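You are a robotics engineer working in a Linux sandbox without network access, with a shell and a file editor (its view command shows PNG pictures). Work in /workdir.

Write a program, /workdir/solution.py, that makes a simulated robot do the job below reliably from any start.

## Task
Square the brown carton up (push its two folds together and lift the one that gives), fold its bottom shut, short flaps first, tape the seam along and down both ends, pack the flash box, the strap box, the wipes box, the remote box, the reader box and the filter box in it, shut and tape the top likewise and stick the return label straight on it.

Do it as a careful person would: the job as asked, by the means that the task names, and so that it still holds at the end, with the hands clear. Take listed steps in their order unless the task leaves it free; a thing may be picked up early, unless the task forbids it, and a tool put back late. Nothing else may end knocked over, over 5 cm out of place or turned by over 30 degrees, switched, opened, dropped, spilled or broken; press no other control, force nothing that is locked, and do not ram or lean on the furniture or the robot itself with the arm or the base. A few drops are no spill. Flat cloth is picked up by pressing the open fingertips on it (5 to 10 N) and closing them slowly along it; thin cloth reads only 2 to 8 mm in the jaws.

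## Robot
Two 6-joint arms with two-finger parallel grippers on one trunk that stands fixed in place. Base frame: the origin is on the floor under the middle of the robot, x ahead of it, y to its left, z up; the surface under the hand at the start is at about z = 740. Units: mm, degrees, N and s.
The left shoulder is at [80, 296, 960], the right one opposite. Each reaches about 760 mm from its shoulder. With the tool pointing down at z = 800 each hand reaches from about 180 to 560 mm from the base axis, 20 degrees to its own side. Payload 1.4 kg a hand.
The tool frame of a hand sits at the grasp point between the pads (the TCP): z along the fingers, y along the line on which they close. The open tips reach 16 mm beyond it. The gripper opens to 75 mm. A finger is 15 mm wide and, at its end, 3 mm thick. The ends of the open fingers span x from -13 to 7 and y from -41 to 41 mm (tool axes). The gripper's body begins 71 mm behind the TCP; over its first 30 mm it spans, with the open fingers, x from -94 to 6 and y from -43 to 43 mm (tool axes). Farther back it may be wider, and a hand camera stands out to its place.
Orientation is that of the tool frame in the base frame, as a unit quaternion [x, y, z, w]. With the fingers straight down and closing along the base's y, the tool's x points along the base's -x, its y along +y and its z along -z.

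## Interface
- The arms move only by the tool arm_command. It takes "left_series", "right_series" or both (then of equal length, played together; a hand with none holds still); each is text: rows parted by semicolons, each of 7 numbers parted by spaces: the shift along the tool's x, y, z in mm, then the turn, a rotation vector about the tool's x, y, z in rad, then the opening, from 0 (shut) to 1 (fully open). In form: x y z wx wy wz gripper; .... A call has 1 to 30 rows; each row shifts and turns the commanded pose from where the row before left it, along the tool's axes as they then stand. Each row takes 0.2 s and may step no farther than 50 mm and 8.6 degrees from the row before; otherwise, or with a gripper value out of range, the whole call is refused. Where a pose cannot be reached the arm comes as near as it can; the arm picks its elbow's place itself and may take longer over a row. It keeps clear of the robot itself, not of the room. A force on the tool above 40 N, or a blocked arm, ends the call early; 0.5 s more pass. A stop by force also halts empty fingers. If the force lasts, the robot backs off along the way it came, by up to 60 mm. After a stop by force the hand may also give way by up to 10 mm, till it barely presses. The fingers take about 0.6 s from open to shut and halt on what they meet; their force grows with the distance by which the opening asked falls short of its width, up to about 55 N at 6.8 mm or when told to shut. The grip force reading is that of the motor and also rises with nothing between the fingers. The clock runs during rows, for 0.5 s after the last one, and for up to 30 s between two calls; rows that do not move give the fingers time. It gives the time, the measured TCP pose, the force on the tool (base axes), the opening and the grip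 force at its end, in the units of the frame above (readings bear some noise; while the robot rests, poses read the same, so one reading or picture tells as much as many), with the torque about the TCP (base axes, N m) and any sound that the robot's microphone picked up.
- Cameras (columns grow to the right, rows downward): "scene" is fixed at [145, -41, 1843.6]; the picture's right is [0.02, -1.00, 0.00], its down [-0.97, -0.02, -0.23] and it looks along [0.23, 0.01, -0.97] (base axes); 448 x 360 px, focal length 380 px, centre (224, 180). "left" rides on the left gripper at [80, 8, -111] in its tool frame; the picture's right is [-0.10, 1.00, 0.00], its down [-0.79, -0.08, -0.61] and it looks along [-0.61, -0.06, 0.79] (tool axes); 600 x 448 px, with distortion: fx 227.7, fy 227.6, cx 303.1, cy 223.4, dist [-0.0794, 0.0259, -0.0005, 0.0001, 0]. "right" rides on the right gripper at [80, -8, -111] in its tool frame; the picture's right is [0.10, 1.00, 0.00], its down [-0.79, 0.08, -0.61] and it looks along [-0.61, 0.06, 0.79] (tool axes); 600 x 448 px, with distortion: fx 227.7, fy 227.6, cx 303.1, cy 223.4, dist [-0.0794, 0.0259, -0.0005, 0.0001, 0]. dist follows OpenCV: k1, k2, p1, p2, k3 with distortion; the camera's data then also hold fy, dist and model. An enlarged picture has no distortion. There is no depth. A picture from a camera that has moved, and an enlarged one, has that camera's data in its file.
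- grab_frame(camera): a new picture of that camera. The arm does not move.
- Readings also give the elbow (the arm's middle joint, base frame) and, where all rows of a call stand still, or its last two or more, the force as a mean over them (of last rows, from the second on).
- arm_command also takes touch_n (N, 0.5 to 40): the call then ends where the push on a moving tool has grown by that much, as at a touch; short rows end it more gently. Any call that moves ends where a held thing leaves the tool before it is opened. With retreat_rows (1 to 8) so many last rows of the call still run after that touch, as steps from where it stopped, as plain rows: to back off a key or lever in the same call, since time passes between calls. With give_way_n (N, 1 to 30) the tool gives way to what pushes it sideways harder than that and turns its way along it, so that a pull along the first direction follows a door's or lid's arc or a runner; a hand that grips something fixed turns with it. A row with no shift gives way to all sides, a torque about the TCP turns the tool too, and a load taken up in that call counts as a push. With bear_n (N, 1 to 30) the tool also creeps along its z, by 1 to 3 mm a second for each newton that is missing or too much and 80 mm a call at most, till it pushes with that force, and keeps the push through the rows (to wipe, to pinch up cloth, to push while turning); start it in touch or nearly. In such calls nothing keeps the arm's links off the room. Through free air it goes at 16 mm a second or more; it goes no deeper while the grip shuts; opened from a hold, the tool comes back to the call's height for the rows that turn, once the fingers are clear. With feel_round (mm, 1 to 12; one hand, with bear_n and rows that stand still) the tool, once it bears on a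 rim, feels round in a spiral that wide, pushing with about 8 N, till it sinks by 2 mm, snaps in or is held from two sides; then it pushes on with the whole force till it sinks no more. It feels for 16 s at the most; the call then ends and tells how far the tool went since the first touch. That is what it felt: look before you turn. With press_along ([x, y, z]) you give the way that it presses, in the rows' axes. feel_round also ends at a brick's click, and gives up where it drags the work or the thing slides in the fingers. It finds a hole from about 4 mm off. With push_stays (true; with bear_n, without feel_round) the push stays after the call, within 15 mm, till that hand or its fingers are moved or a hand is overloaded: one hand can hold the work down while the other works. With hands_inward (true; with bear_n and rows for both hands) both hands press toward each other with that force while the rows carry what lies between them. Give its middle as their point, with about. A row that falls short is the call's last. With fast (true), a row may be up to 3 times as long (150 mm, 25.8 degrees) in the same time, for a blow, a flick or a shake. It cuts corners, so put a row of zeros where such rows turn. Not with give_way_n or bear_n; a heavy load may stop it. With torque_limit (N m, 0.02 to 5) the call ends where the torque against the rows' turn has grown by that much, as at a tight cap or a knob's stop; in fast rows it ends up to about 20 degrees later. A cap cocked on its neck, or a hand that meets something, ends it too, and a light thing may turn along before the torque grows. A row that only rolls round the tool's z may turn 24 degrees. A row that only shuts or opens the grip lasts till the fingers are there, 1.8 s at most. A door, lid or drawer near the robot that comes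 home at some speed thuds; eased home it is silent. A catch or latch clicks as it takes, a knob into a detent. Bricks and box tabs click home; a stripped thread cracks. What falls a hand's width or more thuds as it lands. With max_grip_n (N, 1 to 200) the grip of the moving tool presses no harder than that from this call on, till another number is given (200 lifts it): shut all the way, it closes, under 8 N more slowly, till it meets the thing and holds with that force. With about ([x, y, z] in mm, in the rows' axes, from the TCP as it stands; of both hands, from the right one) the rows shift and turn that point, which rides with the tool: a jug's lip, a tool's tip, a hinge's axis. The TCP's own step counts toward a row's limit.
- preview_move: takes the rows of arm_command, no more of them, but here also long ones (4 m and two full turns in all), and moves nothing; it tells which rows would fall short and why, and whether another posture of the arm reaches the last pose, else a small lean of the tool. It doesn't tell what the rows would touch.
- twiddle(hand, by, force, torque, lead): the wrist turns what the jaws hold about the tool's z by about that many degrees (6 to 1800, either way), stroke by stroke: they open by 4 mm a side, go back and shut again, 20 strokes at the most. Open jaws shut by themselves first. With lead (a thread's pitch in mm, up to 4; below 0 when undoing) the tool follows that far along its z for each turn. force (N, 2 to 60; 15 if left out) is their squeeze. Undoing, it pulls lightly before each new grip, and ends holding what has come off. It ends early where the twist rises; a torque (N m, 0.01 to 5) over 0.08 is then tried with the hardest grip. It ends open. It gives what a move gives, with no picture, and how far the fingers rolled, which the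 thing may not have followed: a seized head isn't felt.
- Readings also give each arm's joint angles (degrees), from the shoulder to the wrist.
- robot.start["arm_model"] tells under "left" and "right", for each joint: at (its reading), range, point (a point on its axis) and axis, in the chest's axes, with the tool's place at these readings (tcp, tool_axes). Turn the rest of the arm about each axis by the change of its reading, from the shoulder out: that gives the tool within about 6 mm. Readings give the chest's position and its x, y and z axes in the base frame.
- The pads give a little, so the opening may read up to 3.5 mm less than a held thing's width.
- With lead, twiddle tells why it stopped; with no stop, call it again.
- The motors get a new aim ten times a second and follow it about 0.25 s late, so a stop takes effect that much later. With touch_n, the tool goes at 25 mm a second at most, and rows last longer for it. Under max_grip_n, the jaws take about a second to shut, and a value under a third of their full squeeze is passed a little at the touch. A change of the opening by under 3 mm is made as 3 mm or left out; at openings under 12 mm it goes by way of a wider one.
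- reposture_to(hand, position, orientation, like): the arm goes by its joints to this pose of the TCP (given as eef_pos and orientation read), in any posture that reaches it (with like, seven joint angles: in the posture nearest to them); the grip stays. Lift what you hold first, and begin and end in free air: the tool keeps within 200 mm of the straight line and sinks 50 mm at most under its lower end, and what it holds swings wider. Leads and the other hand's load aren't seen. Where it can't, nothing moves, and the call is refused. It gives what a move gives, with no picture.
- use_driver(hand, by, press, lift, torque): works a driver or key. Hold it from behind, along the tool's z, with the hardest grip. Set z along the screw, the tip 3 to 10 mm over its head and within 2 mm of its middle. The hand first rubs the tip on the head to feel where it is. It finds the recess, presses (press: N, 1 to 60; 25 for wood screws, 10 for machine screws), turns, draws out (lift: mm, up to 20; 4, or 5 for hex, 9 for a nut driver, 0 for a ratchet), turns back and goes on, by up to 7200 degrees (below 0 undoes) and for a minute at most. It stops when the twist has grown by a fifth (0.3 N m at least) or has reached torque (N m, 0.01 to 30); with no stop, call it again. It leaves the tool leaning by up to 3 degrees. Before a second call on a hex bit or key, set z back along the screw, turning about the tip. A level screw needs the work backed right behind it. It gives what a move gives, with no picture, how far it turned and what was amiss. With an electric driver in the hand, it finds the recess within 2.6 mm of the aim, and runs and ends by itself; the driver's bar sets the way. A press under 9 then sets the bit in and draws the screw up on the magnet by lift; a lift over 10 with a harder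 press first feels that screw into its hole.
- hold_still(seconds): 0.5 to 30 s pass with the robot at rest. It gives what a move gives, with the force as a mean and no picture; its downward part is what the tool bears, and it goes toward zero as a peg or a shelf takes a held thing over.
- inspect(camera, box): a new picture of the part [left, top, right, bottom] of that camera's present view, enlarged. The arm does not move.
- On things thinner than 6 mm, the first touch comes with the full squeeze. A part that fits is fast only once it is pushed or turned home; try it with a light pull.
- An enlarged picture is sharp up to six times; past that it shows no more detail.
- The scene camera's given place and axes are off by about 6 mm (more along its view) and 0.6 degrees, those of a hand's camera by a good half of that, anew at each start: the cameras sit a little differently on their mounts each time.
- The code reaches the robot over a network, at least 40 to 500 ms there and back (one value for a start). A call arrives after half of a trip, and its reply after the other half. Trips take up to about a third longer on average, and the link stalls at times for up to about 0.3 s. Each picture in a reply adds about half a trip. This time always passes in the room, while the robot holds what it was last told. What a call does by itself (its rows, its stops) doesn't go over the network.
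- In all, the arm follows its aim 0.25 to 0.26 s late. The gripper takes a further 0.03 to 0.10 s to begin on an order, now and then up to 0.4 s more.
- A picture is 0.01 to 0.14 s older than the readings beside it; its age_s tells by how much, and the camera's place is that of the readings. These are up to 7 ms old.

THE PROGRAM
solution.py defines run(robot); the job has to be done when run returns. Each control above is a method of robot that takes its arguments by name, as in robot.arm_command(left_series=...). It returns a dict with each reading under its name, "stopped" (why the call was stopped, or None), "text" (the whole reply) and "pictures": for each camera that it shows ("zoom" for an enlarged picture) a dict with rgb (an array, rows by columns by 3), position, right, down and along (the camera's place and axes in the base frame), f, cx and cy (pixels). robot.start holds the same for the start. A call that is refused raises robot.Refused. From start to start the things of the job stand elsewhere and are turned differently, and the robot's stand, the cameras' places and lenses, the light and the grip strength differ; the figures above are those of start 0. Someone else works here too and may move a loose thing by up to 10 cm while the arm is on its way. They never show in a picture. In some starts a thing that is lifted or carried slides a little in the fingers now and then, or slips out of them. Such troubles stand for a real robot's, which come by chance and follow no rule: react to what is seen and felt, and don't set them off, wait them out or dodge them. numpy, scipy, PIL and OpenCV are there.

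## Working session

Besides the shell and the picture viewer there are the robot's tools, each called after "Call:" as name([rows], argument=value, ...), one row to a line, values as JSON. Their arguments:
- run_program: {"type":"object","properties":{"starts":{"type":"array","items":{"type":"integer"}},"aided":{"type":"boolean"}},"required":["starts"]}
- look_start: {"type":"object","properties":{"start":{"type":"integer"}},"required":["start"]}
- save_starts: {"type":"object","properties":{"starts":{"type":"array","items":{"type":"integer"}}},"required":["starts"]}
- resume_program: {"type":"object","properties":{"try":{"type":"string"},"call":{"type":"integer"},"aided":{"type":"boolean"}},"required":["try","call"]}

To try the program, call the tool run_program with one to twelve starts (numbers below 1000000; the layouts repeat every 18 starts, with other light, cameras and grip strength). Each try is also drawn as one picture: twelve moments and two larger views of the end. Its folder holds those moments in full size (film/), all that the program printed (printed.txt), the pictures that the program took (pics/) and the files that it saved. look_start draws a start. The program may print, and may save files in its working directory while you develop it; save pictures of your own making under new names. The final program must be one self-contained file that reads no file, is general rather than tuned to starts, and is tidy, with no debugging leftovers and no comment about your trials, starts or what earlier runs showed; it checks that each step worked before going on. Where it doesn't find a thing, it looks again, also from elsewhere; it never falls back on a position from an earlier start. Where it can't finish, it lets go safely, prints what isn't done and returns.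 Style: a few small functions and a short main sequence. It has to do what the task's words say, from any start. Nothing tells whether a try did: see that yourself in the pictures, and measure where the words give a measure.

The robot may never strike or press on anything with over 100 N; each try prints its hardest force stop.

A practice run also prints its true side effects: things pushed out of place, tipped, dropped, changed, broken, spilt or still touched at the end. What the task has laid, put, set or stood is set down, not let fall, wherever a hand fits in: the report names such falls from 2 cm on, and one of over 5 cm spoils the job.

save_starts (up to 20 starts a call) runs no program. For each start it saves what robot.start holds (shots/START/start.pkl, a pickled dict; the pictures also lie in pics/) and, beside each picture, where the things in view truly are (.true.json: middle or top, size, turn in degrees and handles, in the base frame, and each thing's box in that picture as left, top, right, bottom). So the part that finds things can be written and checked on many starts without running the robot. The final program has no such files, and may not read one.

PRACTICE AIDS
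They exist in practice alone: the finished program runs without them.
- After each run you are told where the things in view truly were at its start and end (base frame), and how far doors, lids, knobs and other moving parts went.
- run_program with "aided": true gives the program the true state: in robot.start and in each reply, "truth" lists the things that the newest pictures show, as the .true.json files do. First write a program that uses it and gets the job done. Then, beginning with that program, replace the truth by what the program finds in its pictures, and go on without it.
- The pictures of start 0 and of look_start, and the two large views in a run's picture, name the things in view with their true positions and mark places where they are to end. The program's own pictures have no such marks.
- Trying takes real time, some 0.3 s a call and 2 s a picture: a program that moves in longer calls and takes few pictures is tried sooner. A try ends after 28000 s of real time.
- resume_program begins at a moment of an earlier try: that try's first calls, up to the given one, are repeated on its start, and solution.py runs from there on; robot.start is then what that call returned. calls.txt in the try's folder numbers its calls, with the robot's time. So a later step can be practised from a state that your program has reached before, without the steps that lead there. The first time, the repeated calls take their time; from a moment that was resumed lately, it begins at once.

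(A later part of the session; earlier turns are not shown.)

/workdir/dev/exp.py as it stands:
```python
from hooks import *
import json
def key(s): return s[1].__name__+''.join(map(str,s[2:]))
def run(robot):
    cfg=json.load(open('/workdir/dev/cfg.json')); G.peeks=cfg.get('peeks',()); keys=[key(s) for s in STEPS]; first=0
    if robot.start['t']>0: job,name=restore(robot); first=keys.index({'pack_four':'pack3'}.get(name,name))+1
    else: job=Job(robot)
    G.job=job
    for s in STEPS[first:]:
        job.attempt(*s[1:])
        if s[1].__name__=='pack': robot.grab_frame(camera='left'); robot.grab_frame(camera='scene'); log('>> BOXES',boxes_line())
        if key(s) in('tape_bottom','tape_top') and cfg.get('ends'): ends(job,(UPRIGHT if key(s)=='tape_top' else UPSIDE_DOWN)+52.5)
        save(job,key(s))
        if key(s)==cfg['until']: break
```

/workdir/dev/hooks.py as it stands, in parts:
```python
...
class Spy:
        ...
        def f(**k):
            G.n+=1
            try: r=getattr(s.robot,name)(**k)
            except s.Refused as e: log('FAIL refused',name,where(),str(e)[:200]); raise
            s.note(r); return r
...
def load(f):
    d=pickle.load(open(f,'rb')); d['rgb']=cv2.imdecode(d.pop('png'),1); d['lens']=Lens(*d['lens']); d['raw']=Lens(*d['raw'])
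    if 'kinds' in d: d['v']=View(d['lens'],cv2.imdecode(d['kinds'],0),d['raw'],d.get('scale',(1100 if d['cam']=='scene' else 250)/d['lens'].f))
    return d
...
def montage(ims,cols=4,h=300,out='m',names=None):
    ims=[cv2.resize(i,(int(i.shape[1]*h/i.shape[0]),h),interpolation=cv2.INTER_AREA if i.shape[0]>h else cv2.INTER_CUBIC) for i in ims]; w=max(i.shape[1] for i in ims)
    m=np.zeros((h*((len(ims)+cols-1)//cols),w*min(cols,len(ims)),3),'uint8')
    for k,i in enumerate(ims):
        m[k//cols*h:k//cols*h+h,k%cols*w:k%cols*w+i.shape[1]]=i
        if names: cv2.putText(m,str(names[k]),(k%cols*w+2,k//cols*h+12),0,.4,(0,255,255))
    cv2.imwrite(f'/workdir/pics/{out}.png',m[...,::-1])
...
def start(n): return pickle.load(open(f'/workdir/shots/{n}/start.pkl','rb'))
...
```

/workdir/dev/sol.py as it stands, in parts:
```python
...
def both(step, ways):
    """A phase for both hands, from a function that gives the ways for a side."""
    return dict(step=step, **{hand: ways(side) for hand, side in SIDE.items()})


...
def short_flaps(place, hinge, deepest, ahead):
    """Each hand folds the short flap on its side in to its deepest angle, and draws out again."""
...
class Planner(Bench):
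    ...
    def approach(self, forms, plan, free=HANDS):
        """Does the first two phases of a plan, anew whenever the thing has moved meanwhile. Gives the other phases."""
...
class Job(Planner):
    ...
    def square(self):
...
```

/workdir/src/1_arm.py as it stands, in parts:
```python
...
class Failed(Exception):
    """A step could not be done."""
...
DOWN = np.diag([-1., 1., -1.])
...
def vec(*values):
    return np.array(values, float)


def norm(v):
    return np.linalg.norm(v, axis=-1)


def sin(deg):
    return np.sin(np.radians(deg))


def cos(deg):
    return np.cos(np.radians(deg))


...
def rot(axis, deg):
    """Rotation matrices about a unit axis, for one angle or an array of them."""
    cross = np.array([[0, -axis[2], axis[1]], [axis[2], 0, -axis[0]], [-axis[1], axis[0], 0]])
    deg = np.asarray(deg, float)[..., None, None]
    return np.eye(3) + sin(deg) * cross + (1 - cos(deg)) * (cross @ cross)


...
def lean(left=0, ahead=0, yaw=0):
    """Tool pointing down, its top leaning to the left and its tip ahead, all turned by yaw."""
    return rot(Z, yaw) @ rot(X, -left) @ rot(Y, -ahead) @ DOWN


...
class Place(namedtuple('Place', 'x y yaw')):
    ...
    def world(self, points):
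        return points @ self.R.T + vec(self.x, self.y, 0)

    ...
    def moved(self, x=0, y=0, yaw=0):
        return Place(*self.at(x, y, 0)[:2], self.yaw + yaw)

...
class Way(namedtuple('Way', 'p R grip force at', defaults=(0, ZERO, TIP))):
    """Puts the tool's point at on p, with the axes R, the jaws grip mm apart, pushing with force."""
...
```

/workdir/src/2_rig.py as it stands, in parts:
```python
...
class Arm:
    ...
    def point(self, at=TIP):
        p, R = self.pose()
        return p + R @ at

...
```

```bash
cd /workdir; cat src/6_bench.py; sed -n '/^def fit/,$p' src/3_see.py
```

```text
# ---------------------------------------------------------------- looking and planning

ROOM = corners((-500, -1500, TABLE), (1500, 1500, TABLE))


class Bench(Rig):
    """The robot at the table, with the places where it has last seen the things."""

    def __init__(self, robot):
        super().__init__(robot)
        self.places, self.forms = {}, {}

    def note(self, thing, place):
        self.places[thing.name], self.forms[thing.name] = place, thing
        self.blocks[thing.name] = [Block(place, *solid) for solid in thing.solids]
        return place

    def forget(self, name):
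        self.blocks.pop(name, None)

    def postures(self, hand, count=30000):
        """Random postures that hold the tool, pointing downward, over the table."""
        q = RANDOM.uniform((-75, -25, 35, -72, -72, -108), (75, 75, 155, 80, 72, 108), (count, 6))
        p, R = forward(q, self.arms[hand].base)
        q = q[(p[:, 0] > 240) & (p[:, 2] > 820) & (p[:, 2] < 1080) & (R[:, 2, 2] < -.1)]
        return q[self.clearance(hand, q, 75) > 22]

    def outlook(self, hand, point, offset):
        """A posture in which a hand's camera sees a point from about this offset, clear of the fingers."""
        q, lens = self.postures(hand), self.arms[hand].mounted
        p, R = forward(q, self.arms[hand].base)
        eye = p + R @ lens.position
        sight = np.einsum('nij,ni->nj', R, point - eye) / norm(point - eye)[:, None]
        cost = norm(eye - point - offset) + 600 * np.maximum(norm(sight - (-.15, 0, .99)) - .2, 0)
        return self.arms[hand].way(q[cost.argmin()], 75)

    def hand_view(self, hand, points, side):
        self.travel(hand, self.outlook(hand, points.mean(0), vec(*side) / norm(side) * (130 + norm(np.ptp(points, axis=0)) / 2)))
        return self.view(points, hand)

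    def looks(self, points, near, free):
        """Ever more views of some points: as the arms stand, with the free ones drawn back, and from their cameras."""
        yield [self.view(points, camera) for camera in ('scene', *near)]
        for hand in free:
            self.rest(hand, 2)
        scene = self.view(points)
        yield [scene]
        for side in (-.2, 0, 1), (-.5, .5, 1), (-.5, -.5, 1):
            for hand in sorted(free, key=lambda hand: norm(SHOULDER[hand] - points.mean(0)))[:1]:
                yield [scene, self.hand_view(hand, points, side)]

    def sweep(self, free):
        """Views of the whole table."""
        yield [self.view(ROOM)]
        for hand in free:
            for y in 520, 330, 120:
                middle = vec(self.places['table'].x + 200, SIDE[hand] * y, TABLE)
                yield [self.hand_view(hand, around(middle[None], 220), (-.3, 0, 1))]
            self.rest(hand, 2)

    def guesses(self, thing, view, near=ORIGIN, reach=np.inf):
        """Places on the table, clear of other things, where a view shows a patch of a thing's colour."""
        kinds, point, least = thing.clue
        others = [block for other in (GUN, FEEDER, LEAFLET) if other.name != thing.name
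                  for block in self.blocks.get(other.name, ())]
        spots = [spot for spot in view.blobs(kinds, point[2], least)
                 if self.inset(spot) > 0 and norm(spot[:2] - near[:2]) < reach
                 and all(block.distance(spot) > 0 for block in others)]
        return [Place(*spot[:2], yaw).moved(-point[0], -point[1]) for spot in spots[:6]
                for yaw in range(-90, thing.period - 90, 15)]

    def inset(self, points):
        """How far points lie inside the table's edge."""
        return -self.blocks['table'][0].distance(points * (1, 1, 0) + 370 * Z)

    def spot(self, forms, views, starts, least=.5):
        """The form and place of a thing that agree best with these views, if one shows this share of it well."""
        found = [(form, search(views, form.shape, starts)) for form in forms if starts]
        found.sort(key=lambda hit: -sum(view.score(placed(hit[0].shape, *hit[1])) for view in views))
        for form, place in found[:1]:
            shape = placed(form.shape, *place)
            sights = [(view.seen(shape), view.match(shape) - form.match) for view in views]
            if any(seen > least and fits > 0 for seen, fits in sights) and all(
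                    seen < .3 or fits > -.3 for seen, fits in sights):
                return form, place
        return None

    def find(self, *forms, near=(), free=HANDS):
        """Looks for a thing, in any of these forms, round its last place and then everywhere.

        near: hands whose cameras help from where they are; free: those that may be moved for a better look.
        """
        name = forms[0].name
        last, found = self.places.get(name), None
        if last:
            points = np.vstack([points_of(placed(form.shape, *last)) for form in forms])
            found = self.spot(forms, [self.view(around(points, 30), camera) for camera in ('scene', *near)], [last], .3)
            if not found or found[1].apart(last) > 30:
                found = self.seek(forms, self.looks(around(points, 130), near, free), last, 220)
        found = found or self.seek(forms, self.sweep(free), ORIGIN, np.inf)
        if not found:
            raise Failed(f'the {name} is not to be seen')
        return self.note(found[0], found[1].facing((last or ORIGIN).yaw, found[0].period))

    def examine(self, *forms):
        """Tells which of these forms a thing has, with the help of a look from the side."""
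        place = self.find(*forms)
        points = around(np.vstack([points_of(placed(form.shape, *place)) for form in forms]), 20)
        views = [self.view(points), self.hand_view(RIGHT, points, (-.8, -.5, .6))]
        self.rest(RIGHT, 1)
        form, found = self.spot(forms, views, [place], .3) or (self.forms[forms[0].name], place)
        self.note(form, found.facing(place.yaw, form.period))
        return form

    def seek(self, forms, looks, near, reach):
        for views in looks:
            guesses = [guess for view in views for guess in self.guesses(forms[0], view, near, reach)]
            found = self.spot(forms, views, [near] * (near != ORIGIN) + guesses)
            if found:
                return found
        return None

    def stays(self, name, near):
        """Tells whether a thing is still where it was last seen, as far as pictures from here show."""
        form, place = self.forms[name], self.places[name]
        shape = placed(form.shape, *place)
        views = [self.view(around(points_of(shape), 30), camera) for camera in ('scene', *near)]
        views = [view for view in views if view.seen(shape) > .25]
        return not views or (max(view.match(shape) for view in views) > form.match - .2
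                             and search(views, form.shape, [place]).apart(place) < 20)

    def survey(self):
        """Finds the table and what lies on it in the scene camera's picture. Gives the things that it shows well."""
        view = self.view(ROOM)
        table = self.note(TOP, search([view], TOP.shape, [(x, y, 0) for x in (200, 300) for y in (0, 150)]))
        wood = view.lens.lift(np.argwhere(view.kinds.T == WOOD), TABLE)
        wood = table.local(wood[(self.inset(wood) > 0) & (wood[:, 0] < table.x + 250)])
        self.blocks['table'][0] = Block(table, (0, np.percentile(wood[:, 1], .3), 0), (820, 620, TABLE))
        starts = [table.moved(x, y, yaw) for x in (410, 450, 490) for y in range(-100, 101, 50) for yaw in (-20, 0, 20)]
        leaflet = search([view], LEAFLET.shape, starts)
        self.note(LEAFLET, leaflet if 380 < table.local(leaflet.at(0, 0, 0))[0] < 540 else table.moved(390))
        shown = []
        for thing in TRAY, FLAT, GUN, FEEDER:
            found = self.spot([thing], [view], self.guesses(thing, view))
            if found:
                shown.append(thing)
                self.note(thing, found[1].facing(0, thing.period))
        return view, shown

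    def finger_postures(self, hand, backdrop, count):
        """Postures, unlike each other, in which the scene camera shows both fingertips against a light ground."""
        light = cv2.blur(np.isin(backdrop.kinds, (WOOD, CARD, WHITE)).astype(np.float32), (15, 15)) > .9
        q, lens = self.postures(hand, 60000), backdrop.lens
        p, R = forward(q, self.arms[hand].base)
        tips = p[:, None] + vec((0, 40, 12), (0, -40, 12)) @ R.transpose(0, 2, 1)
        column, row = np.clip(lens.project(tips), 0, lens.size - 1).astype(int).T
        sight = abs(np.einsum('nij,ni->nj', R, p - lens.position)) / norm(p - lens.position)[:, None]
        ahead = p + (R @ (-.3, 0, .95)) * (p[:, 2:] - TABLE) / np.maximum(-R[:, 2:] @ (-.3, 0, .95), .1)
        good = (light[row, column].all(0) & (np.minimum(row, column).min(0) > 10) & (sight[:, 1] < .6)
                & (sight[:, 2] < .8) & (p[:, 2] < 1000) & (REGION.distance(ahead) < -60) & (SIDE[hand] * p[:, 1] > -130))
        middles, radii = balls(q[good], self.arms[hand].base, 75)
        q = np.array([k for k, ends, m in zip(q[good], tips[good], middles)
                      if not hidden(lens.position, ends, m[:15], radii[:15] + 15).any()])
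        if len(q) < count:
            raise Failed('the scene camera does not show the work place')
        chosen, weights = [q[0]], vec(2, 2, 1.5, 1, 1, .7)
        while len(chosen) < count:
            chosen.append(q[np.min([norm((q - k) * weights) for k in chosen], 0).argmax()])
        return chosen

    def finger_shots(self, hand, backdrop):
        arm, shots, chosen = self.arms[hand], [], self.finger_postures(hand, backdrop, 11)
        while chosen:
            q = chosen.pop(int(np.argmin([norm(k - arm.q) for k in chosen])))
            self.travel(hand, arm.way(q, 75))
            for camera, points in ('scene', arm.point() + corners((-60,) * 3, (60,) * 3)), (hand, ROOM):
                picture = self.picture(points, camera)
                shots.append(Shot(camera, hand, arm.joints() - arm.offsets, arm.width, picture))
        self.rest(hand, 2)
        self.wood[hand] = np.median([wood_tint(*shot.view[:2]) for shot in shots if shot.camera == hand], 0)
        return [shot._replace(view=View.of(*shot.view, self.wood[shot.camera])) for shot in shots]

    def calibrate(self):
        """Shows the fingers to the scene camera and the table to the hands' cameras, and solves for their errors."""
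        for hand in HANDS:
            self.rest(hand, 2)
        backdrop, things = self.survey()
        self.blocks['unknown'] = [Block(self.places['table'], (0, -620, 0), (820, 620, 815))]
        shots = [Shot('scene', None, None, 0, self.view(around(points_of(placed(t.shape, *self.places[t.name])), 40)))
                 for t in things]
        for attempt in range(2):
            shots += [shot for hand in HANDS for shot in self.finger_shots(hand, backdrop)]
            calibration = Calibration(shots, things, [self.places[thing.name] for thing in things])
            if calibration.solve() < 1.6:
                break
        self.scene_error, errors = calibration.split(calibration.errors)
        for hand, arm in self.arms.items():
            arm.offsets, arm.mount, arm.base = errors[hand]
            arm.aim = Way(*arm.pose(), arm.aim.grip, ZERO, ZERO)
        del self.blocks['unknown']
def fit(views, model, start, steps, halvings=4, spread=np.inf):
    """The model's numbers that agree best with the views; spread tells how far they should stray from start."""
    def worth(x):
        shape = model(*x)
        return sum(view.score(shape) for view in views) - 30 * (((x - start) / spread) ** 2).sum()

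    return climb(worth, start, steps, halvings)
```

```bash
cd /workdir; cat /tmp/e.py; ls runs/129_start43/end*; for d in runs/129_start*; do echo $(basename $d) $(awk '/^=== /{if(s!="")printf "%s ",s; s=""} /heard/{n=gsub(/rip/,"");s=s n (/snap/?"S":"") ","} END{print s}' $d/log.txt); done; cd dev; PYTHONPATH=.:$PYTHONPATH python3 /tmp/e.py 129
```

```text
from hooks import *
fs=sorted(f for r in sys.argv[1:] for f in glob.glob(f'/workdir/runs/{r}*/end*.png'))
montage([cv2.imread(f)[...,::-1] for f in fs],min(4,len(fs)),300,names=[f[14:] for f in fs])
runs/129_start43/end0338_-1.png
runs/129_start43/end0341_1.png
runs/129_start43/end0786_-1.png
runs/129_start43/end0789_1.png
129_start26 1,2,3,5,2,2,0S, 1,2,3,5,2,2,0S,
129_start27 1,2,3,5,2,2,0S, 1,2,3,5,2,3S,0S,
129_start32 1,2,3,1,4,3,2,0S, 1,2,3,5,2,2,0S,
129_start34 1,3,3,5,2,2,0S, 1,2,3,5,2,2,0S,
129_start35 1,3,3,5,2,2,0S, 0, 1,2,2,1,5,2,2,0S,
129_start36 1,2,3,5,2,2,0S, 1,2,3,5,2,2,0S,
129_start41 1,3,3,5,2,1,0S, 1,2,3,5,2,2,0S,
129_start42 1,2,4,5,2,2,0S, 1,3,3,1,5,2,2,1S,
129_start43 1,2,3,5,2,2,0S, 1,2,3,4,2,2,0S,1,3,3,5,2,2,0S,
129_start46 1,2,3,5,2,2,0S, 1,2,3,5,2,2,0S,
129_start49
129_start69 1,3,3,5,2,2,0S, 1,2,3,5,2,2,0S,
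```

```bash
cd /workdir/dev; cat > /tmp/e.py <<'E'
from hooks import *
fs=sorted(f for r in sys.argv[1:] for f in glob.glob(f'/workdir/runs/{r}/end*.png'))
montage([cv2.imread(f)[...,::-1] for f in fs],min(4,len(fs)),300,names=[f[14:] for f in fs])
E
PYTHONPATH=.:$PYTHONPATH python3 /tmp/e.py '129_start4[123]' 129_start27
```

```text
(no output)
```

View /workdir/pics/m.png

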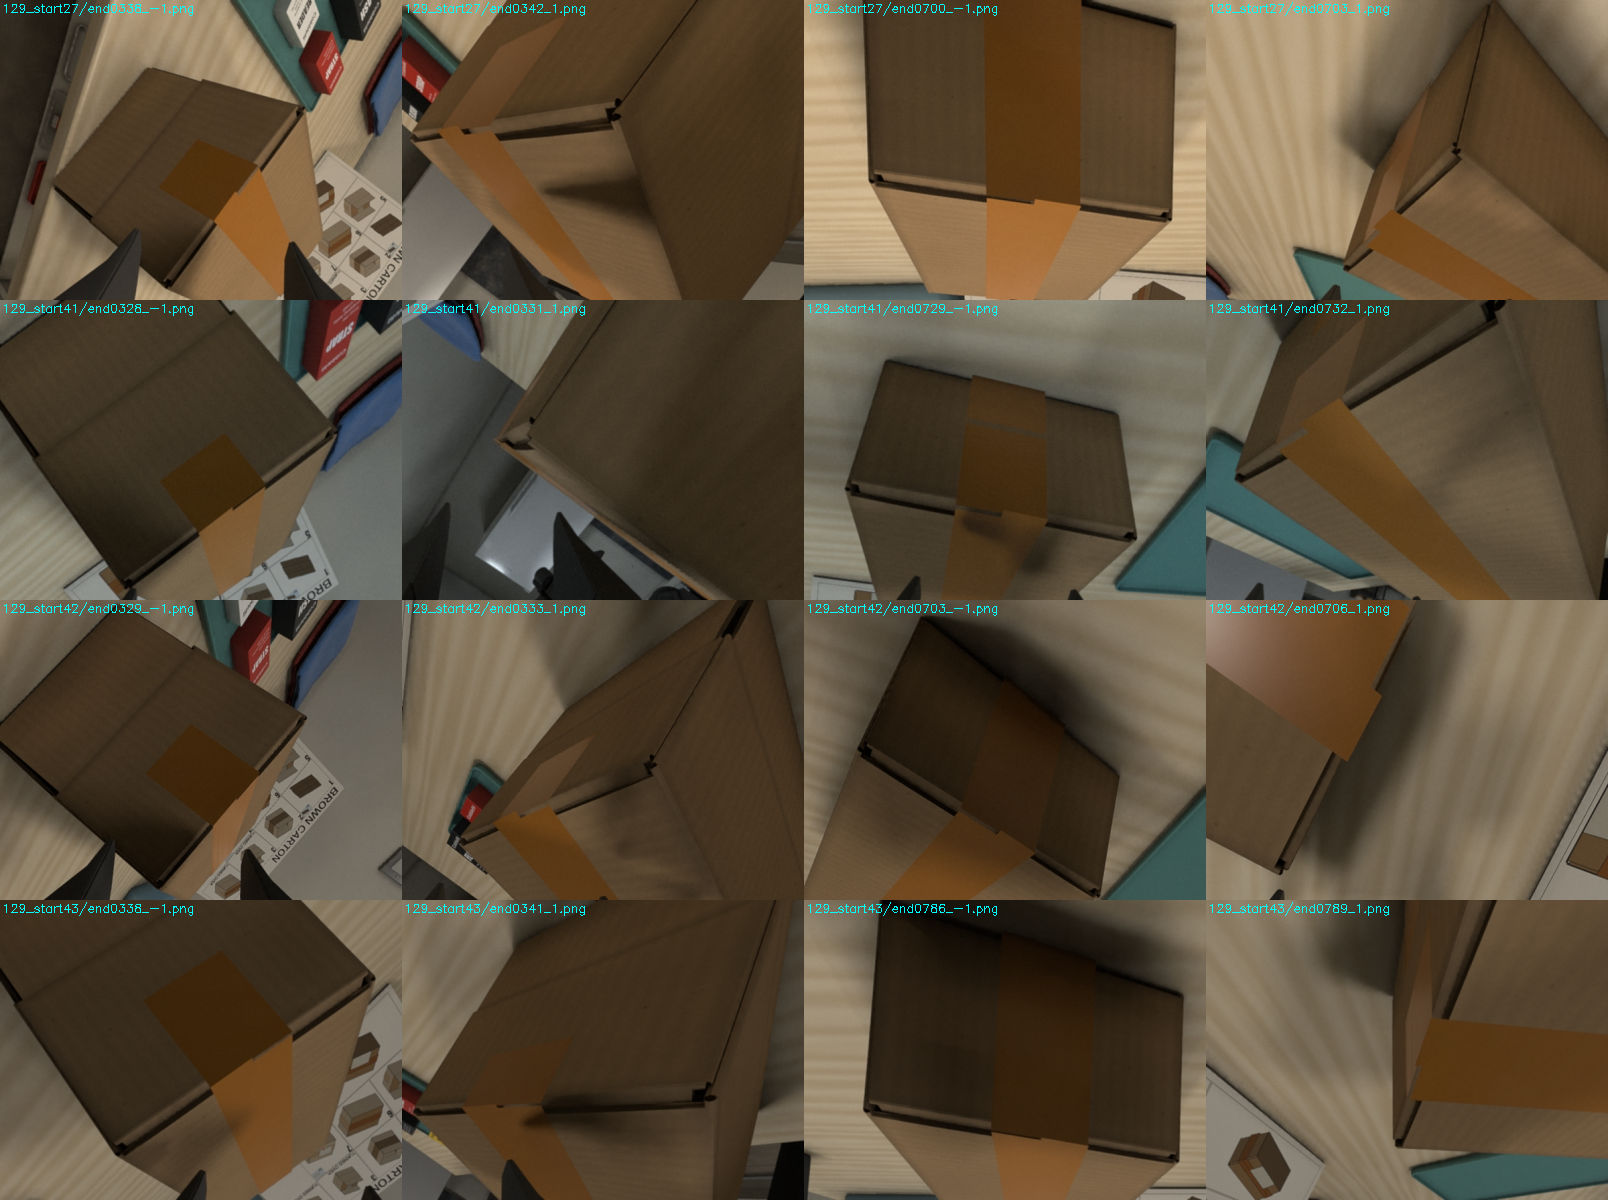

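```bash
cd /workdir; for d in runs/129_start*; do echo $(basename $d) $(grep '>> BOXES' $d/log.txt | tail -1 | sed 's/\. / /g; s/\.\]/]/g'); done; grep -h '@.*label \[' runs/129_start*/log.txt | grep -v feeder | grep find | cut -c1-120; cat > /tmp/f.py <<'E'
from hooks import *
ims=[];names=[]
for d in sorted(glob.glob(f'/workdir/runs/{sys.argv[1]}_start*')):
    f=sorted(glob.glob(d+'/p*_scene.pkl'))[-1]; ims.append(load(f)['rgb']); names.append(d[14:])
montage(ims,6,260,names=names)
E
cd dev; PYTHONPATH=.:$PYTHONPATH python3 /tmp/f.py 129
```

```text
129_start26 >> BOXES fla[-49 -38 767]3/0 str[-44 39 763]2/0 wip[-45 41 793]3/0 rem[-40 -42 800]-3/0 rea[55 39 758]-3/0 fil[57 -39 757]-1/0
129_start27 >> BOXES fla[-45 -41 767]1/0 str[-45 35 763]1/0 wip[-47 37 793]4/0 rem[-44 -43 800]-5/0 rea[49 44 758]-2/0 fil[54 -34 757]2/0
129_start32 >> BOXES fla[-49 -39 767]-3/0 str[-47 41 763]1/0 wip[-48 39 793]3/0 rem[-47 -40 800]-6/0 rea[51 43 758]-4/0 fil[48 -37 757]2/0
129_start34 >> BOXES fla[-46 -39 767]-2/0 str[-48 39 763]1/0 wip[-47 36 793]3/0 rem[-47 -45 800]-7/0 rea[54 39 758]-2/0 fil[56 -37 757]1/0
129_start35 >> BOXES fla[-48 -42 767]1/0 str[-47 36 763]3/0 wip[-52 38 793]4/0 rem[-49 -44 800]-3/0 rea[52 38 758]-2/0 fil[57 -40 757]2/0
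129_start36 >> BOXES fla[-45 -39 767]-2/0 str[-48 35 763]1/0 wip[-49 37 793]-1/0 rem[-50 -20 800]-1/0 rea[49 39 758]-1/0 fil[53 -33 757]1/0
129_start41 >> BOXES fla[-46 -43 767]0/0 str[-50 36 763]1/0 wip[-50 39 793]5/0 rem[-46 -44 800]-2/0 rea[56 36 758]-2/0 fil[57 -38 757]1/0
129_start42 >> BOXES fla[-47 -39 767]-1/0 wip[-48 35 793]-1/0 rem[-50 -21 800]-3/0 rea[53 43 758]-3/0 fil[50 -35 757]0/0
129_start43 >> BOXES fla[-47 -39 767]4/0 str[-48 35 763]2/0 wip[-52 38 793]3/0 rem[-47 -44 800]-2/0 rea[56 42 758]-3/0 fil[52 -35 757]0/0
129_start46 >> BOXES fla[-50 -34 767]-2/0 str[-55 37 763]3/180 wip[-48 37 793]2/0 rem[-47 -42 800]-4/0 rea[52 41 758]-2/0 fil[54 -34 757]1/0
129_start49
129_start69 >> BOXES fla[-50 -41 767]-2/0 str[-50 33 763]2/0 wip[-52 32 793]-1/0 rem[-53 -23 800]8/0 rea[54 40 758]1/0 fil[57 -35 757]3/0
@808 stick_label/find label [401.2 0.2 21.7] 
@792 stick_label/find label [471.3 -33. 9.6] 
@779 stick_label/find label [441.9 -27.5 14.9] 
@795 stick_label/find label [412.1 -2.9 17.7] 
@833 stick_label/find label [395.3 13.5 23.2] 
@795 stick_label/find label [427.3 -14.1 19.9] 
@822 stick_label/find label [405.3 -2.2 20.1] 
@795 stick_label/find label [427.4 -20.5 18.4] 
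@878 stick_label/find label [399.8 12.7 24.3] 
@829 stick_label/find label [403.8 42.3 25.2] 
@825 stick_label/find label [406. 5.2 20.9] 
```

View /workdir/pics/m.png

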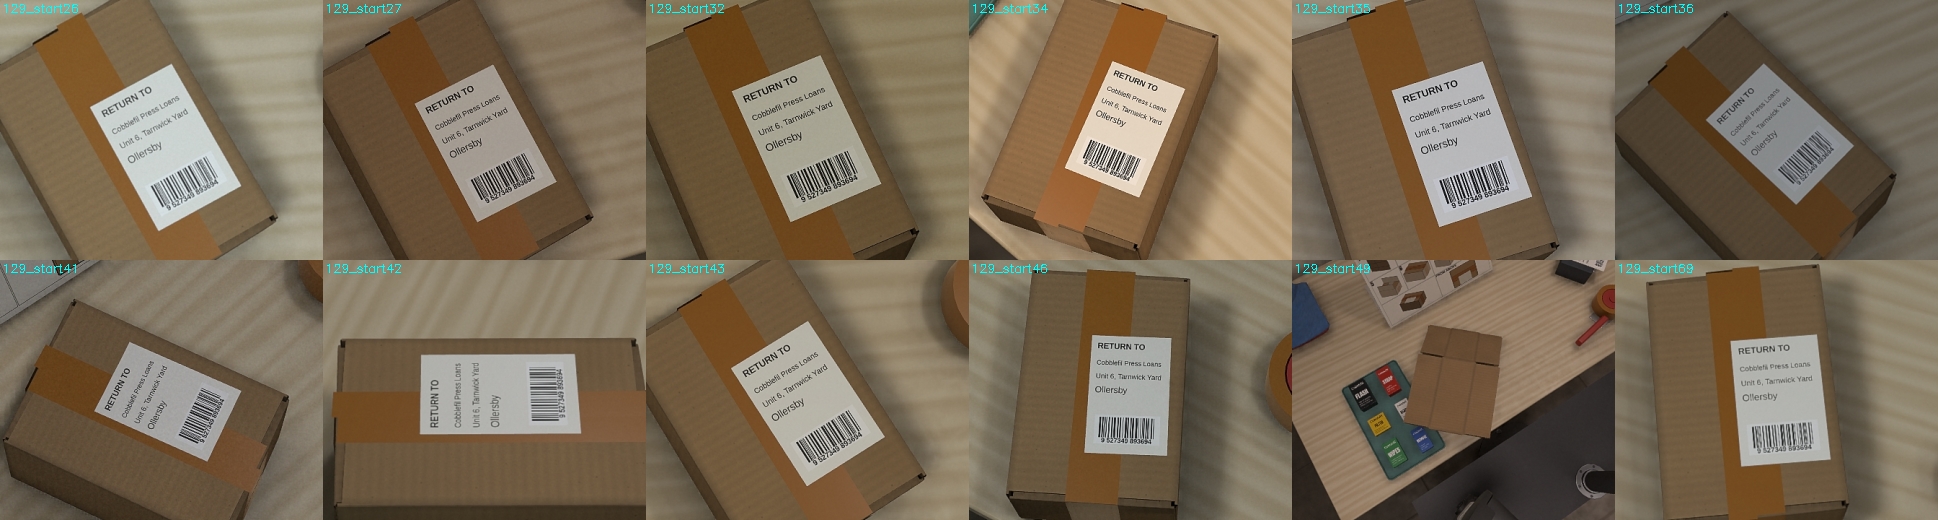

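```bash
cd /workdir; cat tools/ed; tools/ed <<'E'
fn('short_flaps','''def short_flaps(place, hinge, deepest, ahead):
    """Each hand folds the short flap on its side in to its deepest angle, and draws out again.

    The jaws are open, so that two fingertips bear on each flap and keep the carton square.
    """
    frame = place.moved(yaw=90)

    def way(side, angle, off=0, out=None):
        along, normal = vec(0, -side * sin(angle), cos(angle)), vec(0, side * cos(angle), sin(angle))
        R = lean(0, np.interp(angle, (0, 60, 150), (ahead, ahead - 12, 3)), frame.yaw) @ DOWN
        R = R @ rot(X, -side * np.interp(angle, (0, 80, 150), (45, 30, 18))) @ DOWN @ rot(Z, 90 * side)
        out = out or np.interp(angle, (0, 48), (52, 62))
        return Way(frame.world(vec(0, side * 110, hinge) + out * along + (1.5 + off) * normal), R, 56,
                   frame.R @ normal * (-3 if angle > 5 and not off else 0))

    def fold(step, angles):
        return both(step, lambda side: [way(side, min(angle, deepest[side])) for angle in angles])

    return (both(15, lambda side: [way(side, 0, 35, 110)]), both(15, lambda side: [way(side, 0, 22)]),
            fold(5, range(0, 37, 12)), fold(10, range(48, 157, 12)),
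            both(10, lambda side: [way(side, min(angle, deepest[side]), 2) for angle in (125, 105, 85)]
                 + [way(side, 90, 120)]))
''')
sub(('''        fold, back = self.approach(forms, lambda place, ahead=20: short_flaps(place, height + 46.5, deepest, ahead))
        self.do(fold)
''','''        start, fold, back = self.approach(
            forms, lambda place, ahead=20: short_flaps(place, height + 46.5, deepest, ahead))
        self.do(start)
        if sum((arm.aim.p - arm.point()) @ arm.aim.force / norm(arm.aim.force) for arm in self.arms.values()) > 35:
            self.do({hand: start[hand][::-1] for hand in HANDS})
            raise Failed('the short flaps are jammed')
        self.do(fold)
'''),('default=0) < 15','default=0) < 14'))
E
echo '{"until":"shut_bottom","peeks":["fold_short_flaps"],"ends":0}' > dev/cfg.json; cat src/1_arm.py src/2_rig.py
```

```text
#!/bin/bash
# runs a python edit script from stdin with sub() and fn() at hand
cd /workdir/tools; { echo "from sub import *"; cat; } | python3 -
"""Sets up a flat carton, tapes its bottom, packs six boxes, tapes its top and labels it.

Lengths are in mm, angles in degrees and forces in N. All places are in the calibrated base frame.
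"""
import contextlib
import functools
import itertools
import re
from collections import namedtuple

import cv2
import numpy as np
from scipy.optimize import least_squares
from scipy.spatial.transform import Rotation


class Failed(Exception):
    """A step could not be done."""


# ---------------------------------------------------------------- geometry

X, Y, Z = np.eye(3)
ZERO = np.zeros(3)
DOWN = np.diag([-1., 1., -1.])
TABLE = 740
RANDOM = np.random.default_rng(0)


def vec(*values):
    return np.array(values, float)


def norm(v):
    return np.linalg.norm(v, axis=-1)


def sin(deg):
    return np.sin(np.radians(deg))


def cos(deg):
    return np.cos(np.radians(deg))


def atan2(y, x):
    return np.degrees(np.arctan2(y, x))


def wrap(deg, period=360):
    return (deg + period / 2) % period - period / 2


def rot(axis, deg):
    """Rotation matrices about a unit axis, for one angle or an array of them."""
    cross = np.array([[0, -axis[2], axis[1]], [axis[2], 0, -axis[0]], [-axis[1], axis[0], 0]])
    deg = np.asarray(deg, float)[..., None, None]
    return np.eye(3) + sin(deg) * cross + (1 - cos(deg)) * (cross @ cross)


def rotvec(R):
    return Rotation.from_matrix(R).as_rotvec(degrees=True)


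def turned(v):
    return Rotation.from_rotvec(v, degrees=True).as_matrix()


def lean(left=0, ahead=0, yaw=0):
    """Tool pointing down, its top leaning to the left and its tip ahead, all turned by yaw."""
    return rot(Z, yaw) @ rot(X, -left) @ rot(Y, -ahead) @ DOWN


def corners(low, high):
    return np.array(list(itertools.product(*zip(low, high))), float)


class Place(namedtuple('Place', 'x y yaw')):
    """A frame that lies level; heights in it are those of the base frame."""

    @property
    def R(self):
        return rot(Z, self.yaw)

    def at(self, *local):
        return self.world(vec(*local))

    def world(self, points):
        return points @ self.R.T + vec(self.x, self.y, 0)

    def local(self, points):
        return (points - vec(self.x, self.y, 0)) @ self.R

    def moved(self, x=0, y=0, yaw=0):
        return Place(*self.at(x, y, 0)[:2], self.yaw + yaw)

    def apart(self, other):
        """How far a point 100 mm out is moved at most by going from this place to the other."""
        return np.hypot(self.x - other.x, self.y - other.y) + 1.75 * abs(wrap(self.yaw - other.yaw))

    def toward(self, end, share):
        return Place(*(vec(*self) + share * (vec(*end.facing(self.yaw, 360)) - self)))

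    def facing(self, yaw, period=180):
        """The same place, described with the one of its equivalent turns that is nearest to yaw."""
        return self._replace(yaw=yaw + wrap(self.yaw - yaw, period))


class Block(namedtuple('Block', 'place low high')):
    """An upright box between two corners, which are given in a place's frame."""

    def distance(self, points):
        local = self.place.local(points)
        out = np.maximum(vec(*self.low) - local, local - vec(*self.high))
        return norm(np.maximum(out, 0)) + np.minimum(out.max(-1), 0)

    def corners(self):
        return self.place.world(corners(self.low, self.high))


# ---------------------------------------------------------------- arm model

LEFT, RIGHT = HANDS = 'left', 'right'
SIDE = {LEFT: 1, RIGHT: -1}
SHOULDER = {hand: vec(60, 300 * SIDE[hand], 960) for hand in HANDS}
AXES = np.array([Z, Y, Y, Y, X, Z])
LINKS = np.array([(20, 0, 0), (0, 0, 264), (-60, 0, 245), (0, 0, 73.9), (0, 0, 0), (43.9, 0, 166.4)])
LOWER, UPPER = vec(-140, -88, 20, -88, -88, -118), vec(140, 118, 168, 88, 88, 118)
SERVO_GIVE = np.degrees(1 / vec(80, 80, 80, 10, 10, 10))  # degrees per N m, shown by the readings
GEAR_GIVE = vec(0, .035, 0, .3, .3, 0)  # degrees per N m, hidden from the readings
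WEIGHTS = [(1, 13.7, (0, 0, 132)), (2, 9.8, (-30, 0, 122)), (3, 4.4, (0, 0, 37)), (4, 3.9, (0, 0, 38)),
           (5, 6.9, (0, 0, 95))]  # joint, weight and where it acts in that joint's frame
LINK_BALLS = {1: [(0, 0, 130, 45)], 2: [(0, 0, 0, 55), (-55, 0, 70, 42), (-60, 0, 150, 42)],
              3: [(0, 0, 0, 42), (-55, 0, 74, 38)], 4: [(0, 0, 0, 35)]}  # for each joint: middles and radii
HAND_BALLS = np.array([(-20, 20, -80, 28), (-20, -20, -80, 28), (-70, 20, -85, 28), (-70, -20, -85, 28),
                       (-44, 0, -120, 32), (87, 0, -125, 20), (50, 0, -125, 12), (15, 0, -125, 12)], float)
FINGER_BALLS = np.array([(-3, 1, 8, 9), (-12, 4, -14, 15), (-20, 8, -45, 22), (-62, 8, -50, 24)], float)
TIP = vec(-2, 0, 17)
ORIGIN = Place(0, 0, 0)
TRUNK = [Block(ORIGIN, (-300, -420, 0), (178, 420, 872)), Block(ORIGIN, (-150, -70, 0), (30, 70, 2000))]


def chain(q, base=ZERO):
    """Origin and axes of each joint's frame, and last of the tool."""
    p, R, frames = base + np.zeros(np.shape(q)[:-1] + (3,)), np.eye(3), []
    for axis, link, angle in zip(AXES, LINKS, np.moveaxis(q, -1, 0)):
        R = R @ rot(axis, angle)
        frames.append((p, R))
        p = p + R @ link
    return frames + [(p, R)]


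def forward(q, base):
    return chain(q, base)[-1]


def inverse(p, R, base):
    """Joint angles for a tool pose; out of reach, the elbow's angle falls below its limit."""
    wrist = p - R @ LINKS[5] - base
    swing = atan2(wrist[..., 1], wrist[..., 0])
    M = rot(Z, -swing) @ R
    pitch = wrap(atan2(M[..., 0, 2], M[..., 2, 2]) - 120) + 120
    tilt = -np.degrees(np.arcsin(np.clip(M[..., 1, 2], -1, 1)))
    M = rot(X, -tilt) @ rot(Y, -pitch) @ M
    out, up = norm(wrist[..., :2]) - 20 - 73.9 * sin(pitch), wrist[..., 2] - 73.9 * cos(pitch)
    upper, fore = norm(LINKS[1:3])
    stretch = (out ** 2 + up ** 2 - upper ** 2 - fore ** 2) / (2 * upper * fore)
    bend = np.degrees(np.arccos(np.clip(stretch, -1, 1))) - 100 * np.maximum(stretch - 1, 0)
    lift = atan2(out, up) - atan2(fore * sin(bend), upper + fore * cos(bend))
    bend = bend + atan2(60, 245)
    return np.stack([swing, lift, bend, pitch - lift - bend, tilt, atan2(M[..., 1, 0], M[..., 0, 0])], -1)


def slack(q):
    """Degrees that are left to each joint's limits."""
    return np.minimum(q - LOWER, UPPER - q)


def torques(frames, point, force, last=5):
    """Joint torques (N m) from a force at a point of the link behind the joint last."""
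    return np.stack([(R @ axis * np.cross(point - p, force)).sum(-1) * (joint <= last)
                     for joint, (axis, (p, R)) in enumerate(zip(AXES, frames))], -1) / 1000


def sag(q):
    frames = chain(q)
    return GEAR_GIVE * sum(torques(frames, frames[joint][0] + frames[joint][1] @ vec(*at), -weight * Z, joint)
                           for joint, weight, at in WEIGHTS)


def balls(q, base, opening, held=()):
    """Middles and radii of balls that cover an arm and what it holds."""
    frames, finger = chain(q, base), FINGER_BALLS + vec(0, opening / 2, 0, 0)
    groups = [*LINK_BALLS.items(), (6, [*HAND_BALLS, *finger, *(finger * vec(1, -1, 1, 1)), *held])]
    middles = [frames[joint][0][..., None, :] + vec(*group)[:, :3] @ np.swapaxes(frames[joint][1], -1, -2)
               for joint, group in groups]
    return np.concatenate(middles, -2), vec(*(ball[3] for _, group in groups for ball in group))


class Way(namedtuple('Way', 'p R grip force at', defaults=(0, ZERO, TIP))):
    """Puts the tool's point at on p, with the axes R, the jaws grip mm apart, pushing with force."""

    @property
    def tcp(self):
        return self.p - self.R @ self.at

    def but(self, shift=ZERO, **changes):
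        return self._replace(p=self.p + shift, **changes)

    def toward(self, end, count):
        """Evenly spaced ways from this one to end."""
        p, turn = self.tcp + self.R @ end.at, rotvec(self.R.T @ end.R)
        return [Way(p + u * (end.p - p), self.R @ turned(u * turn), end.grip,
                    self.force + u * (end.force - self.force), end.at) for u in np.arange(1, count + 1) / count]


class Grasp(namedtuple('Grasp', 'p R')):
    """The tool's pose in the frame of what it holds."""

    def local(self, points):
        return (points - self.p) @ self.R

    def pose(self, p, R):
        """The held thing's pose for one of the tool."""
        return p - R @ self.R.T @ self.p, R @ self.R.T

    @property
    def ahead(self):
        return atan2(self.R[0, 2], -self.R[2, 2])

    def slid(self, x, z, angle):
        return Grasp(self.p + self.R @ (x, 0, z), self.R @ rot(Y, angle))

    def way(self, at, point, axes, grip=0, force=ZERO):
        """Puts the held thing's point at on point, with these axes."""
        return Way(point, axes @ self.R, grip, force, self.local(at))


Load = namedtuple('Load', 'weight middle balls', defaults=(0, ZERO, ()))  # in the tool's frame


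# ---------------------------------------------------------------- moving

RESTS = [vec(swing, -8, 110, 72, 0, 0) for swing in (20, 60, 105)]


class Arm:
    """One arm: its calibration, its last readings and what it was last told."""

    def __init__(self, hand, reply):
        self.hand, self.base = hand, SHOULDER[hand]
        self.load, self.held, self.grasp = Load(), None, None
        self.offsets, self.mount = np.zeros((2, 6))
        self.read(reply)
        self.mounted = Lens.of(reply['pictures'][hand], self.reading)
        self.aim, self.sent = Way(ZERO, DOWN, self.width), None
        self.adopt()

    def read(self, reply):
        hand, side = self.hand, SIDE[self.hand]
        swing, lift, _, bend, pitch, tilt, roll = self.angles = reply[hand + '_joint angles']
        self.q = vec(-side * swing, lift, bend, pitch, -side * (tilt - 90), -side * roll)
        self.reading = vec(*reply[hand + '_eef_pos']), Rotation.from_quat(reply[hand + '_orientation']).as_matrix()
        self.force, self.torque = vec(*reply[hand + '_wrist_force']), vec(*reply[hand + '_wrist_torque'])
        self.width = reply[hand + '_gripper_width']

    def commanded(self):
        """The pose that the motors pull toward, roughly, as their load shows it."""
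        frames = chain(self.q)
        load = torques(frames, frames[-1][0], self.force) + [R @ axis @ self.torque for axis, (_, R) in zip(AXES, frames)]
        return forward(self.q - SERVO_GIVE * load, SHOULDER[self.hand])

    def adopt(self):
        """Goes on from where the arm is, after a stop."""
        self.sent, self.aim, self.unsure = self.commanded(), Way(*self.pose(), self.aim.grip, ZERO, ZERO), True

    def carry(self, thing=None, grasp=None):
        """Notes what the hand holds, and how."""
        self.held, self.grasp, self.load = thing, grasp, Load()
        if thing:
            _, _, weight, middle, cover = thing.freight
            self.load = Load(weight, grasp.local(middle), np.c_[grasp.local(cover[:, :3]), cover[:, 3]])

    def burden(self, q, force=ZERO, at=TIP):
        frames = chain(q)
        p, R = frames[-1]
        return torques(frames, p + R @ self.load.middle, -self.load.weight * Z) - torques(frames, p + R @ at, force)

    def joints(self):
        return self.q + self.offsets + sag(self.q) + GEAR_GIVE * self.burden(self.q)

    def pose(self):
        return forward(self.joints(), self.base)

    def point(self, at=TIP):
        p, R = self.pose()
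        return p + R @ at

    def solve(self, ways):
        return inverse(np.array([way.tcp for way in ways]), np.array([way.R for way in ways]), self.base)

    def way(self, q, grip=0):
        return Way(*forward(q, self.base), grip, ZERO, ZERO)

    def give(self, q, way):
        return self.offsets + sag(q) + (SERVO_GIVE + GEAR_GIVE) * self.burden(q, way.force, way.at)

    def posture(self, way):
        """Joint angles for a way. Where it is out of reach, the tool gives up its lean sooner than its place."""
        def miss(q):
            p, R = forward(q, self.base)
            return np.r_[p + R @ way.at - way.p, rotvec(way.R.T @ R)]

        q, = self.solve([way])
        low, high = vec(LOWER + (1, 1, 6, 1, 1, 1), UPPER - 1) + self.give(np.clip(q, LOWER, UPPER), way)
        if (q < low).any() or (q > high).any():
            q = least_squares(miss, np.clip(q, low + .5, high - .5), bounds=(low, high), max_nfev=15).x
        return q

    def command(self, way):
        """The pose to ask for so that the soft arm takes up a way and pushes as it says."""
        q = self.posture(way)
        return forward(np.clip(q - self.give(q, way), LOWER + 1, UPPER - 1), SHOULDER[self.hand])

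    def balls(self):
        return balls(self.joints(), self.base, self.width, self.load.balls)


def ball_gaps(middles, radii, others, sizes):
    """How far each ball of one arm is from the other arm, less the margin that the robot keeps round their links."""
    radii, sizes = (each + 12 * (np.arange(len(each)) < 7) for each in (radii, sizes))
    return (norm(middles[..., None, :] - others[..., None, :, :]) - sizes).min(-1) - radii


def row_text(start, end, grip):
    (p0, R0), (p1, R1) = start, end
    return ' '.join('%.5f' % v for v in (*(R0.T @ (p1 - p0)), *np.radians(rotvec(R0.T @ R1)), min(grip / 75, 1)))


def row_number(stopped):
    return int(next(iter(re.findall(r'row (\d+)', stopped)), 1))


def rows_between(start, end, step, turn):
    return int(max(norm(end[0] - start[0]) / step, norm(rotvec(start[1].T @ end[1])) / turn)) + 1


class Rig:
    """The robot with its calibration, and the obstacles that it knows of."""

    def __init__(self, robot):
        self.robot, self.heard, self.moving = robot, '', False
        self.arms = {hand: Arm(hand, robot.start) for hand in HANDS}
        self.left, self.right = self.arms.values()
        self.scene, self.scene_error = Lens.of(robot.start['pictures']['scene']), np.zeros(6)
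        self.wood = {'scene': wood_tint(robot.start['pictures']['scene']['rgb'], self.scene)}
        self.blocks = {'table': [Block(ORIGIN, (0, -900, 0), (900, 900, 825)),
                                 Block(ORIGIN, (575, -900, 0), (1500, 900, 1100))]}

    def call(self, name, **arguments):
        reply = getattr(self.robot, name)(**arguments)
        for arm in self.arms.values():
            arm.read(reply)
        self.moving = name != 'hold_still'
        self.heard += reply.get('heard', '')
        return reply

    def wait(self, seconds=.5):
        self.call('hold_still', seconds=seconds)

    def move(self, step=15, turn=7, left=(), right=(), **options):
        """Leads one hand or both through their ways, in step. Gives the reason if they were stopped."""
        paths = {arm: ways for arm, ways in ((self.left, left), (self.right, right)) if ways}
        todo = [[arm.aim for arm in paths]]
        for ends in zip(*paths.values()):
            count = max(max(rows_between((a.tcp, a.R), (b.tcp, b.R), step, turn), int(norm(b.force - a.force) / 3) + 1)
                        for a, b in zip(todo[-1], ends))
            todo += zip(*(a.toward(b, count) for a, b in zip(todo[-1], ends)))
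        todo, stopped = todo[1:], None
        while todo and not stopped:
            rows, sent = [], [arm.sent for arm in paths]
            while todo and len(rows) < 30:
                poses = [Way(*arm.command(way), at=ZERO) for arm, way in zip(paths, todo[0])]
                parts = max(rows_between(a, b, 48, 8.4) for a, b in zip(sent, poses))
                sent = [Way(*a, at=ZERO).toward(b, parts)[0][:2] for a, b in zip(sent, poses)]
                rows.append(list(zip(todo[0] if parts > 1 else todo.pop(0), sent)))
            stopped = self.play(dict(zip(paths, zip(*rows))), options)
            if stopped:
                todo = [[way for way, _ in row] for row in rows[row_number(stopped) - 1:]] + todo
                if 'blocked' in stopped and max(norm(way.force) for way in todo[0]) > 6:
                    return self.move(step, turn, **self.eased(paths, todo), **options)
                if 'left the tool' in stopped and not any(arm.held for arm in paths):
                    stopped = None
            if not stopped and any(norm(arm.point(arm.aim.at) - arm.aim.p) > 45 for arm in paths):
                stopped = 'held back'
        for arm in self.arms.values():
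            if stopped and norm(arm.commanded()[0] - arm.sent[0]) > 25:
                arm.adopt()
        return stopped

    def eased(self, arms, todo):
        """Both hands' ways with a lighter push, to go on with where a wrist has bent too far under it."""
        tracks = {arm: len(todo) * [arm.aim] for arm in self.arms.values()} | dict(zip(arms, zip(*todo)))
        for arm in tracks:
            arm.adopt()
        return {arm.hand: [way.but(force=.8 * way.force) for way in ways] for arm, ways in tracks.items()}

    def play(self, rows, options):
        poses = {arm: [arm.sent] + [pose for _, pose in rows[arm]] for arm in rows}
        series = {arm.hand + '_series': ';'.join(row_text(before, pose, way.grip)
                                                 for before, (way, pose) in zip(poses[arm], rows[arm])) for arm in rows}
        reply = self.call('arm_command', **series, **options)
        stopped = reply['stopped'] or next((key for key in reply if 'out of reach' in key), None)
        for arm in rows:
            arm.aim, arm.sent = rows[arm][-1]
            if stopped:
                arm.adopt()
            if stopped and "row's line" in stopped:
                (start, _), (end, R) = poses[arm][row_number(stopped) - 1:][:2]
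                line = end - start
                arm.sent = start + line * ((arm.sent[0] - start) @ line) / max(line @ line, 1e-6), R
        return stopped

    def go(self, hand, *ways, **options):
        return self.move(**{hand: ways}, **options)

    def clearance(self, hand, q, grip, ignore=()):
        """Least distance from an arm in the postures q to the obstacles and the other arm; fingertips may come nearer."""
        middles, radii = balls(q, self.arms[hand].base, grip, self.arms[hand].load.balls)
        radii = radii - 12 * np.isin(radii, FINGER_BALLS[:2, 3])
        blocks = TRUNK + [block for name in self.blocks if name not in ignore for block in self.blocks[name]]
        gaps = [block.distance(middles) - radii for block in blocks]
        for name, other in self.arms.items():
            if name != hand and name not in ignore:
                gaps.append(ball_gaps(middles, radii, *other.balls()))
        return np.min(gaps, (0, -1))

    def route(self, hand, start, end, grip):
        """Postures that lead from start to end with room to spare, by as short a way as is found."""
        def judged(stops):
            u = np.linspace(0, 1, 14)[:, None]
            q = (stops[:, :-1, None] * (1 - u) + stops[:, 1:, None] * u).reshape(len(stops), -1, 6)
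            away = np.minimum(abs(q - start).max(-1) + rooms[0], abs(q - end).max(-1) + rooms[1])
            lack = np.maximum(np.minimum(away - 3, 25) - self.clearance(hand, q, grip), 0).max(-1)
            cost = norm(np.diff(stops, axis=1) * vec(1, 1, 1, .6, .6, .4)).sum(-1) + 12 * lack
            return stops[cost.argmin()], lack[cost.argmin()]

        rooms = self.clearance(hand, np.array([start, end]), grip)
        best, lack = judged(np.linspace(start, end, 4)[None])
        for spread in (12, 25, 12, 40, 20, 8, 50, 25, 12, 6):
            if lack < 2:
                break
            stops = np.repeat(best[None], 80, 0)
            stops[1:, 1:3] += spread * (RANDOM.normal(size=(79, 1, 6)) + RANDOM.normal(size=(79, 2, 6))) / 1.4
            stops[:, 1:3] = np.clip(stops[:, 1:3], LOWER + 5, UPPER - 5)
            best, lack = judged(stops)
        if lack > 20:
            raise Failed(f'there is no free way for the {hand} arm')
        return best

    def travel(self, hand, way):
        """Takes a hand through free air to a way, round what is known to stand there."""
        arm = self.arms[hand]
        stops = self.route(hand, arm.posture(arm.aim), arm.posture(way), max(arm.width, way.grip))
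        postures = [q for a, b in zip(stops, stops[1:]) for q in np.linspace(a, b, int(abs(b - a).max() / 6) + 2)[1:]]
        stopped = self.go(hand, *(arm.way(q, way.grip) for q in postures[:-1]), way, step=48, turn=8.4)
        if stopped:
            raise Failed(f'the {hand} arm was stopped on its way')
        if arm.unsure:
            with contextlib.suppress(self.robot.Refused):
                self.call('reposture_to', hand=hand, position=arm.sent[0].tolist(), like=list(arm.angles),
                          orientation=Rotation.from_matrix(arm.sent[1]).as_quat().tolist())
                arm.unsure = False

    def rest(self, hand, level=0):
        """Draws an empty arm back, the farther the higher the level."""
        arm = self.arms[hand]
        way = arm.way(RESTS[level] * vec(SIDE[hand], 1, 1, 1, 1, 1))
        if norm(arm.aim.tcp - way.tcp) > 1:
            self.travel(hand, way)

    def lens(self, camera, given=None):
        """A camera's lens as calibrated, for its whole picture or for the given uncorrected one."""
        arm = self.arms.get(camera)
        if arm:
            return (given or arm.mounted).nudged(arm.mount).carried(*arm.pose())
        return (given or self.scene).nudged(self.scene_error)

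    def picture(self, points, camera):
        """An enlarged picture of the room round these points, its lens with and without correction, and its scale."""
        if self.moving:
            self.wait()
        lens = self.lens(camera)
        pixels = np.clip(lens.project(points), 0, lens.size)
        half = lens.size / 2 * np.clip((np.ptp(pixels, axis=0) / lens.size).max(), 1 / 7, 1)
        middle = np.clip((pixels.min(0) + pixels.max(0)) / 2, half, lens.size - half)
        box = [int(v) for v in (*(middle - half), *(middle + half))]
        picture = self.robot.inspect(camera=camera, box=box)['pictures']['zoom']
        given = Lens.of(picture, self.arms[camera].reading if camera in HANDS else None)
        return picture['rgb'], self.lens(camera, given), given, norm(points.mean(0) - lens.position) / given.f

    def view(self, points, camera='scene'):
        """A sorted picture of the room round these points, in which the arms count as unseen."""
        view = View.of(*self.picture(points, camera), self.wood[camera])
        for arm in self.arms.values():
            blank(view.kinds, view.lens, *balls(arm.joints(), arm.base, arm.width))
        return view
```

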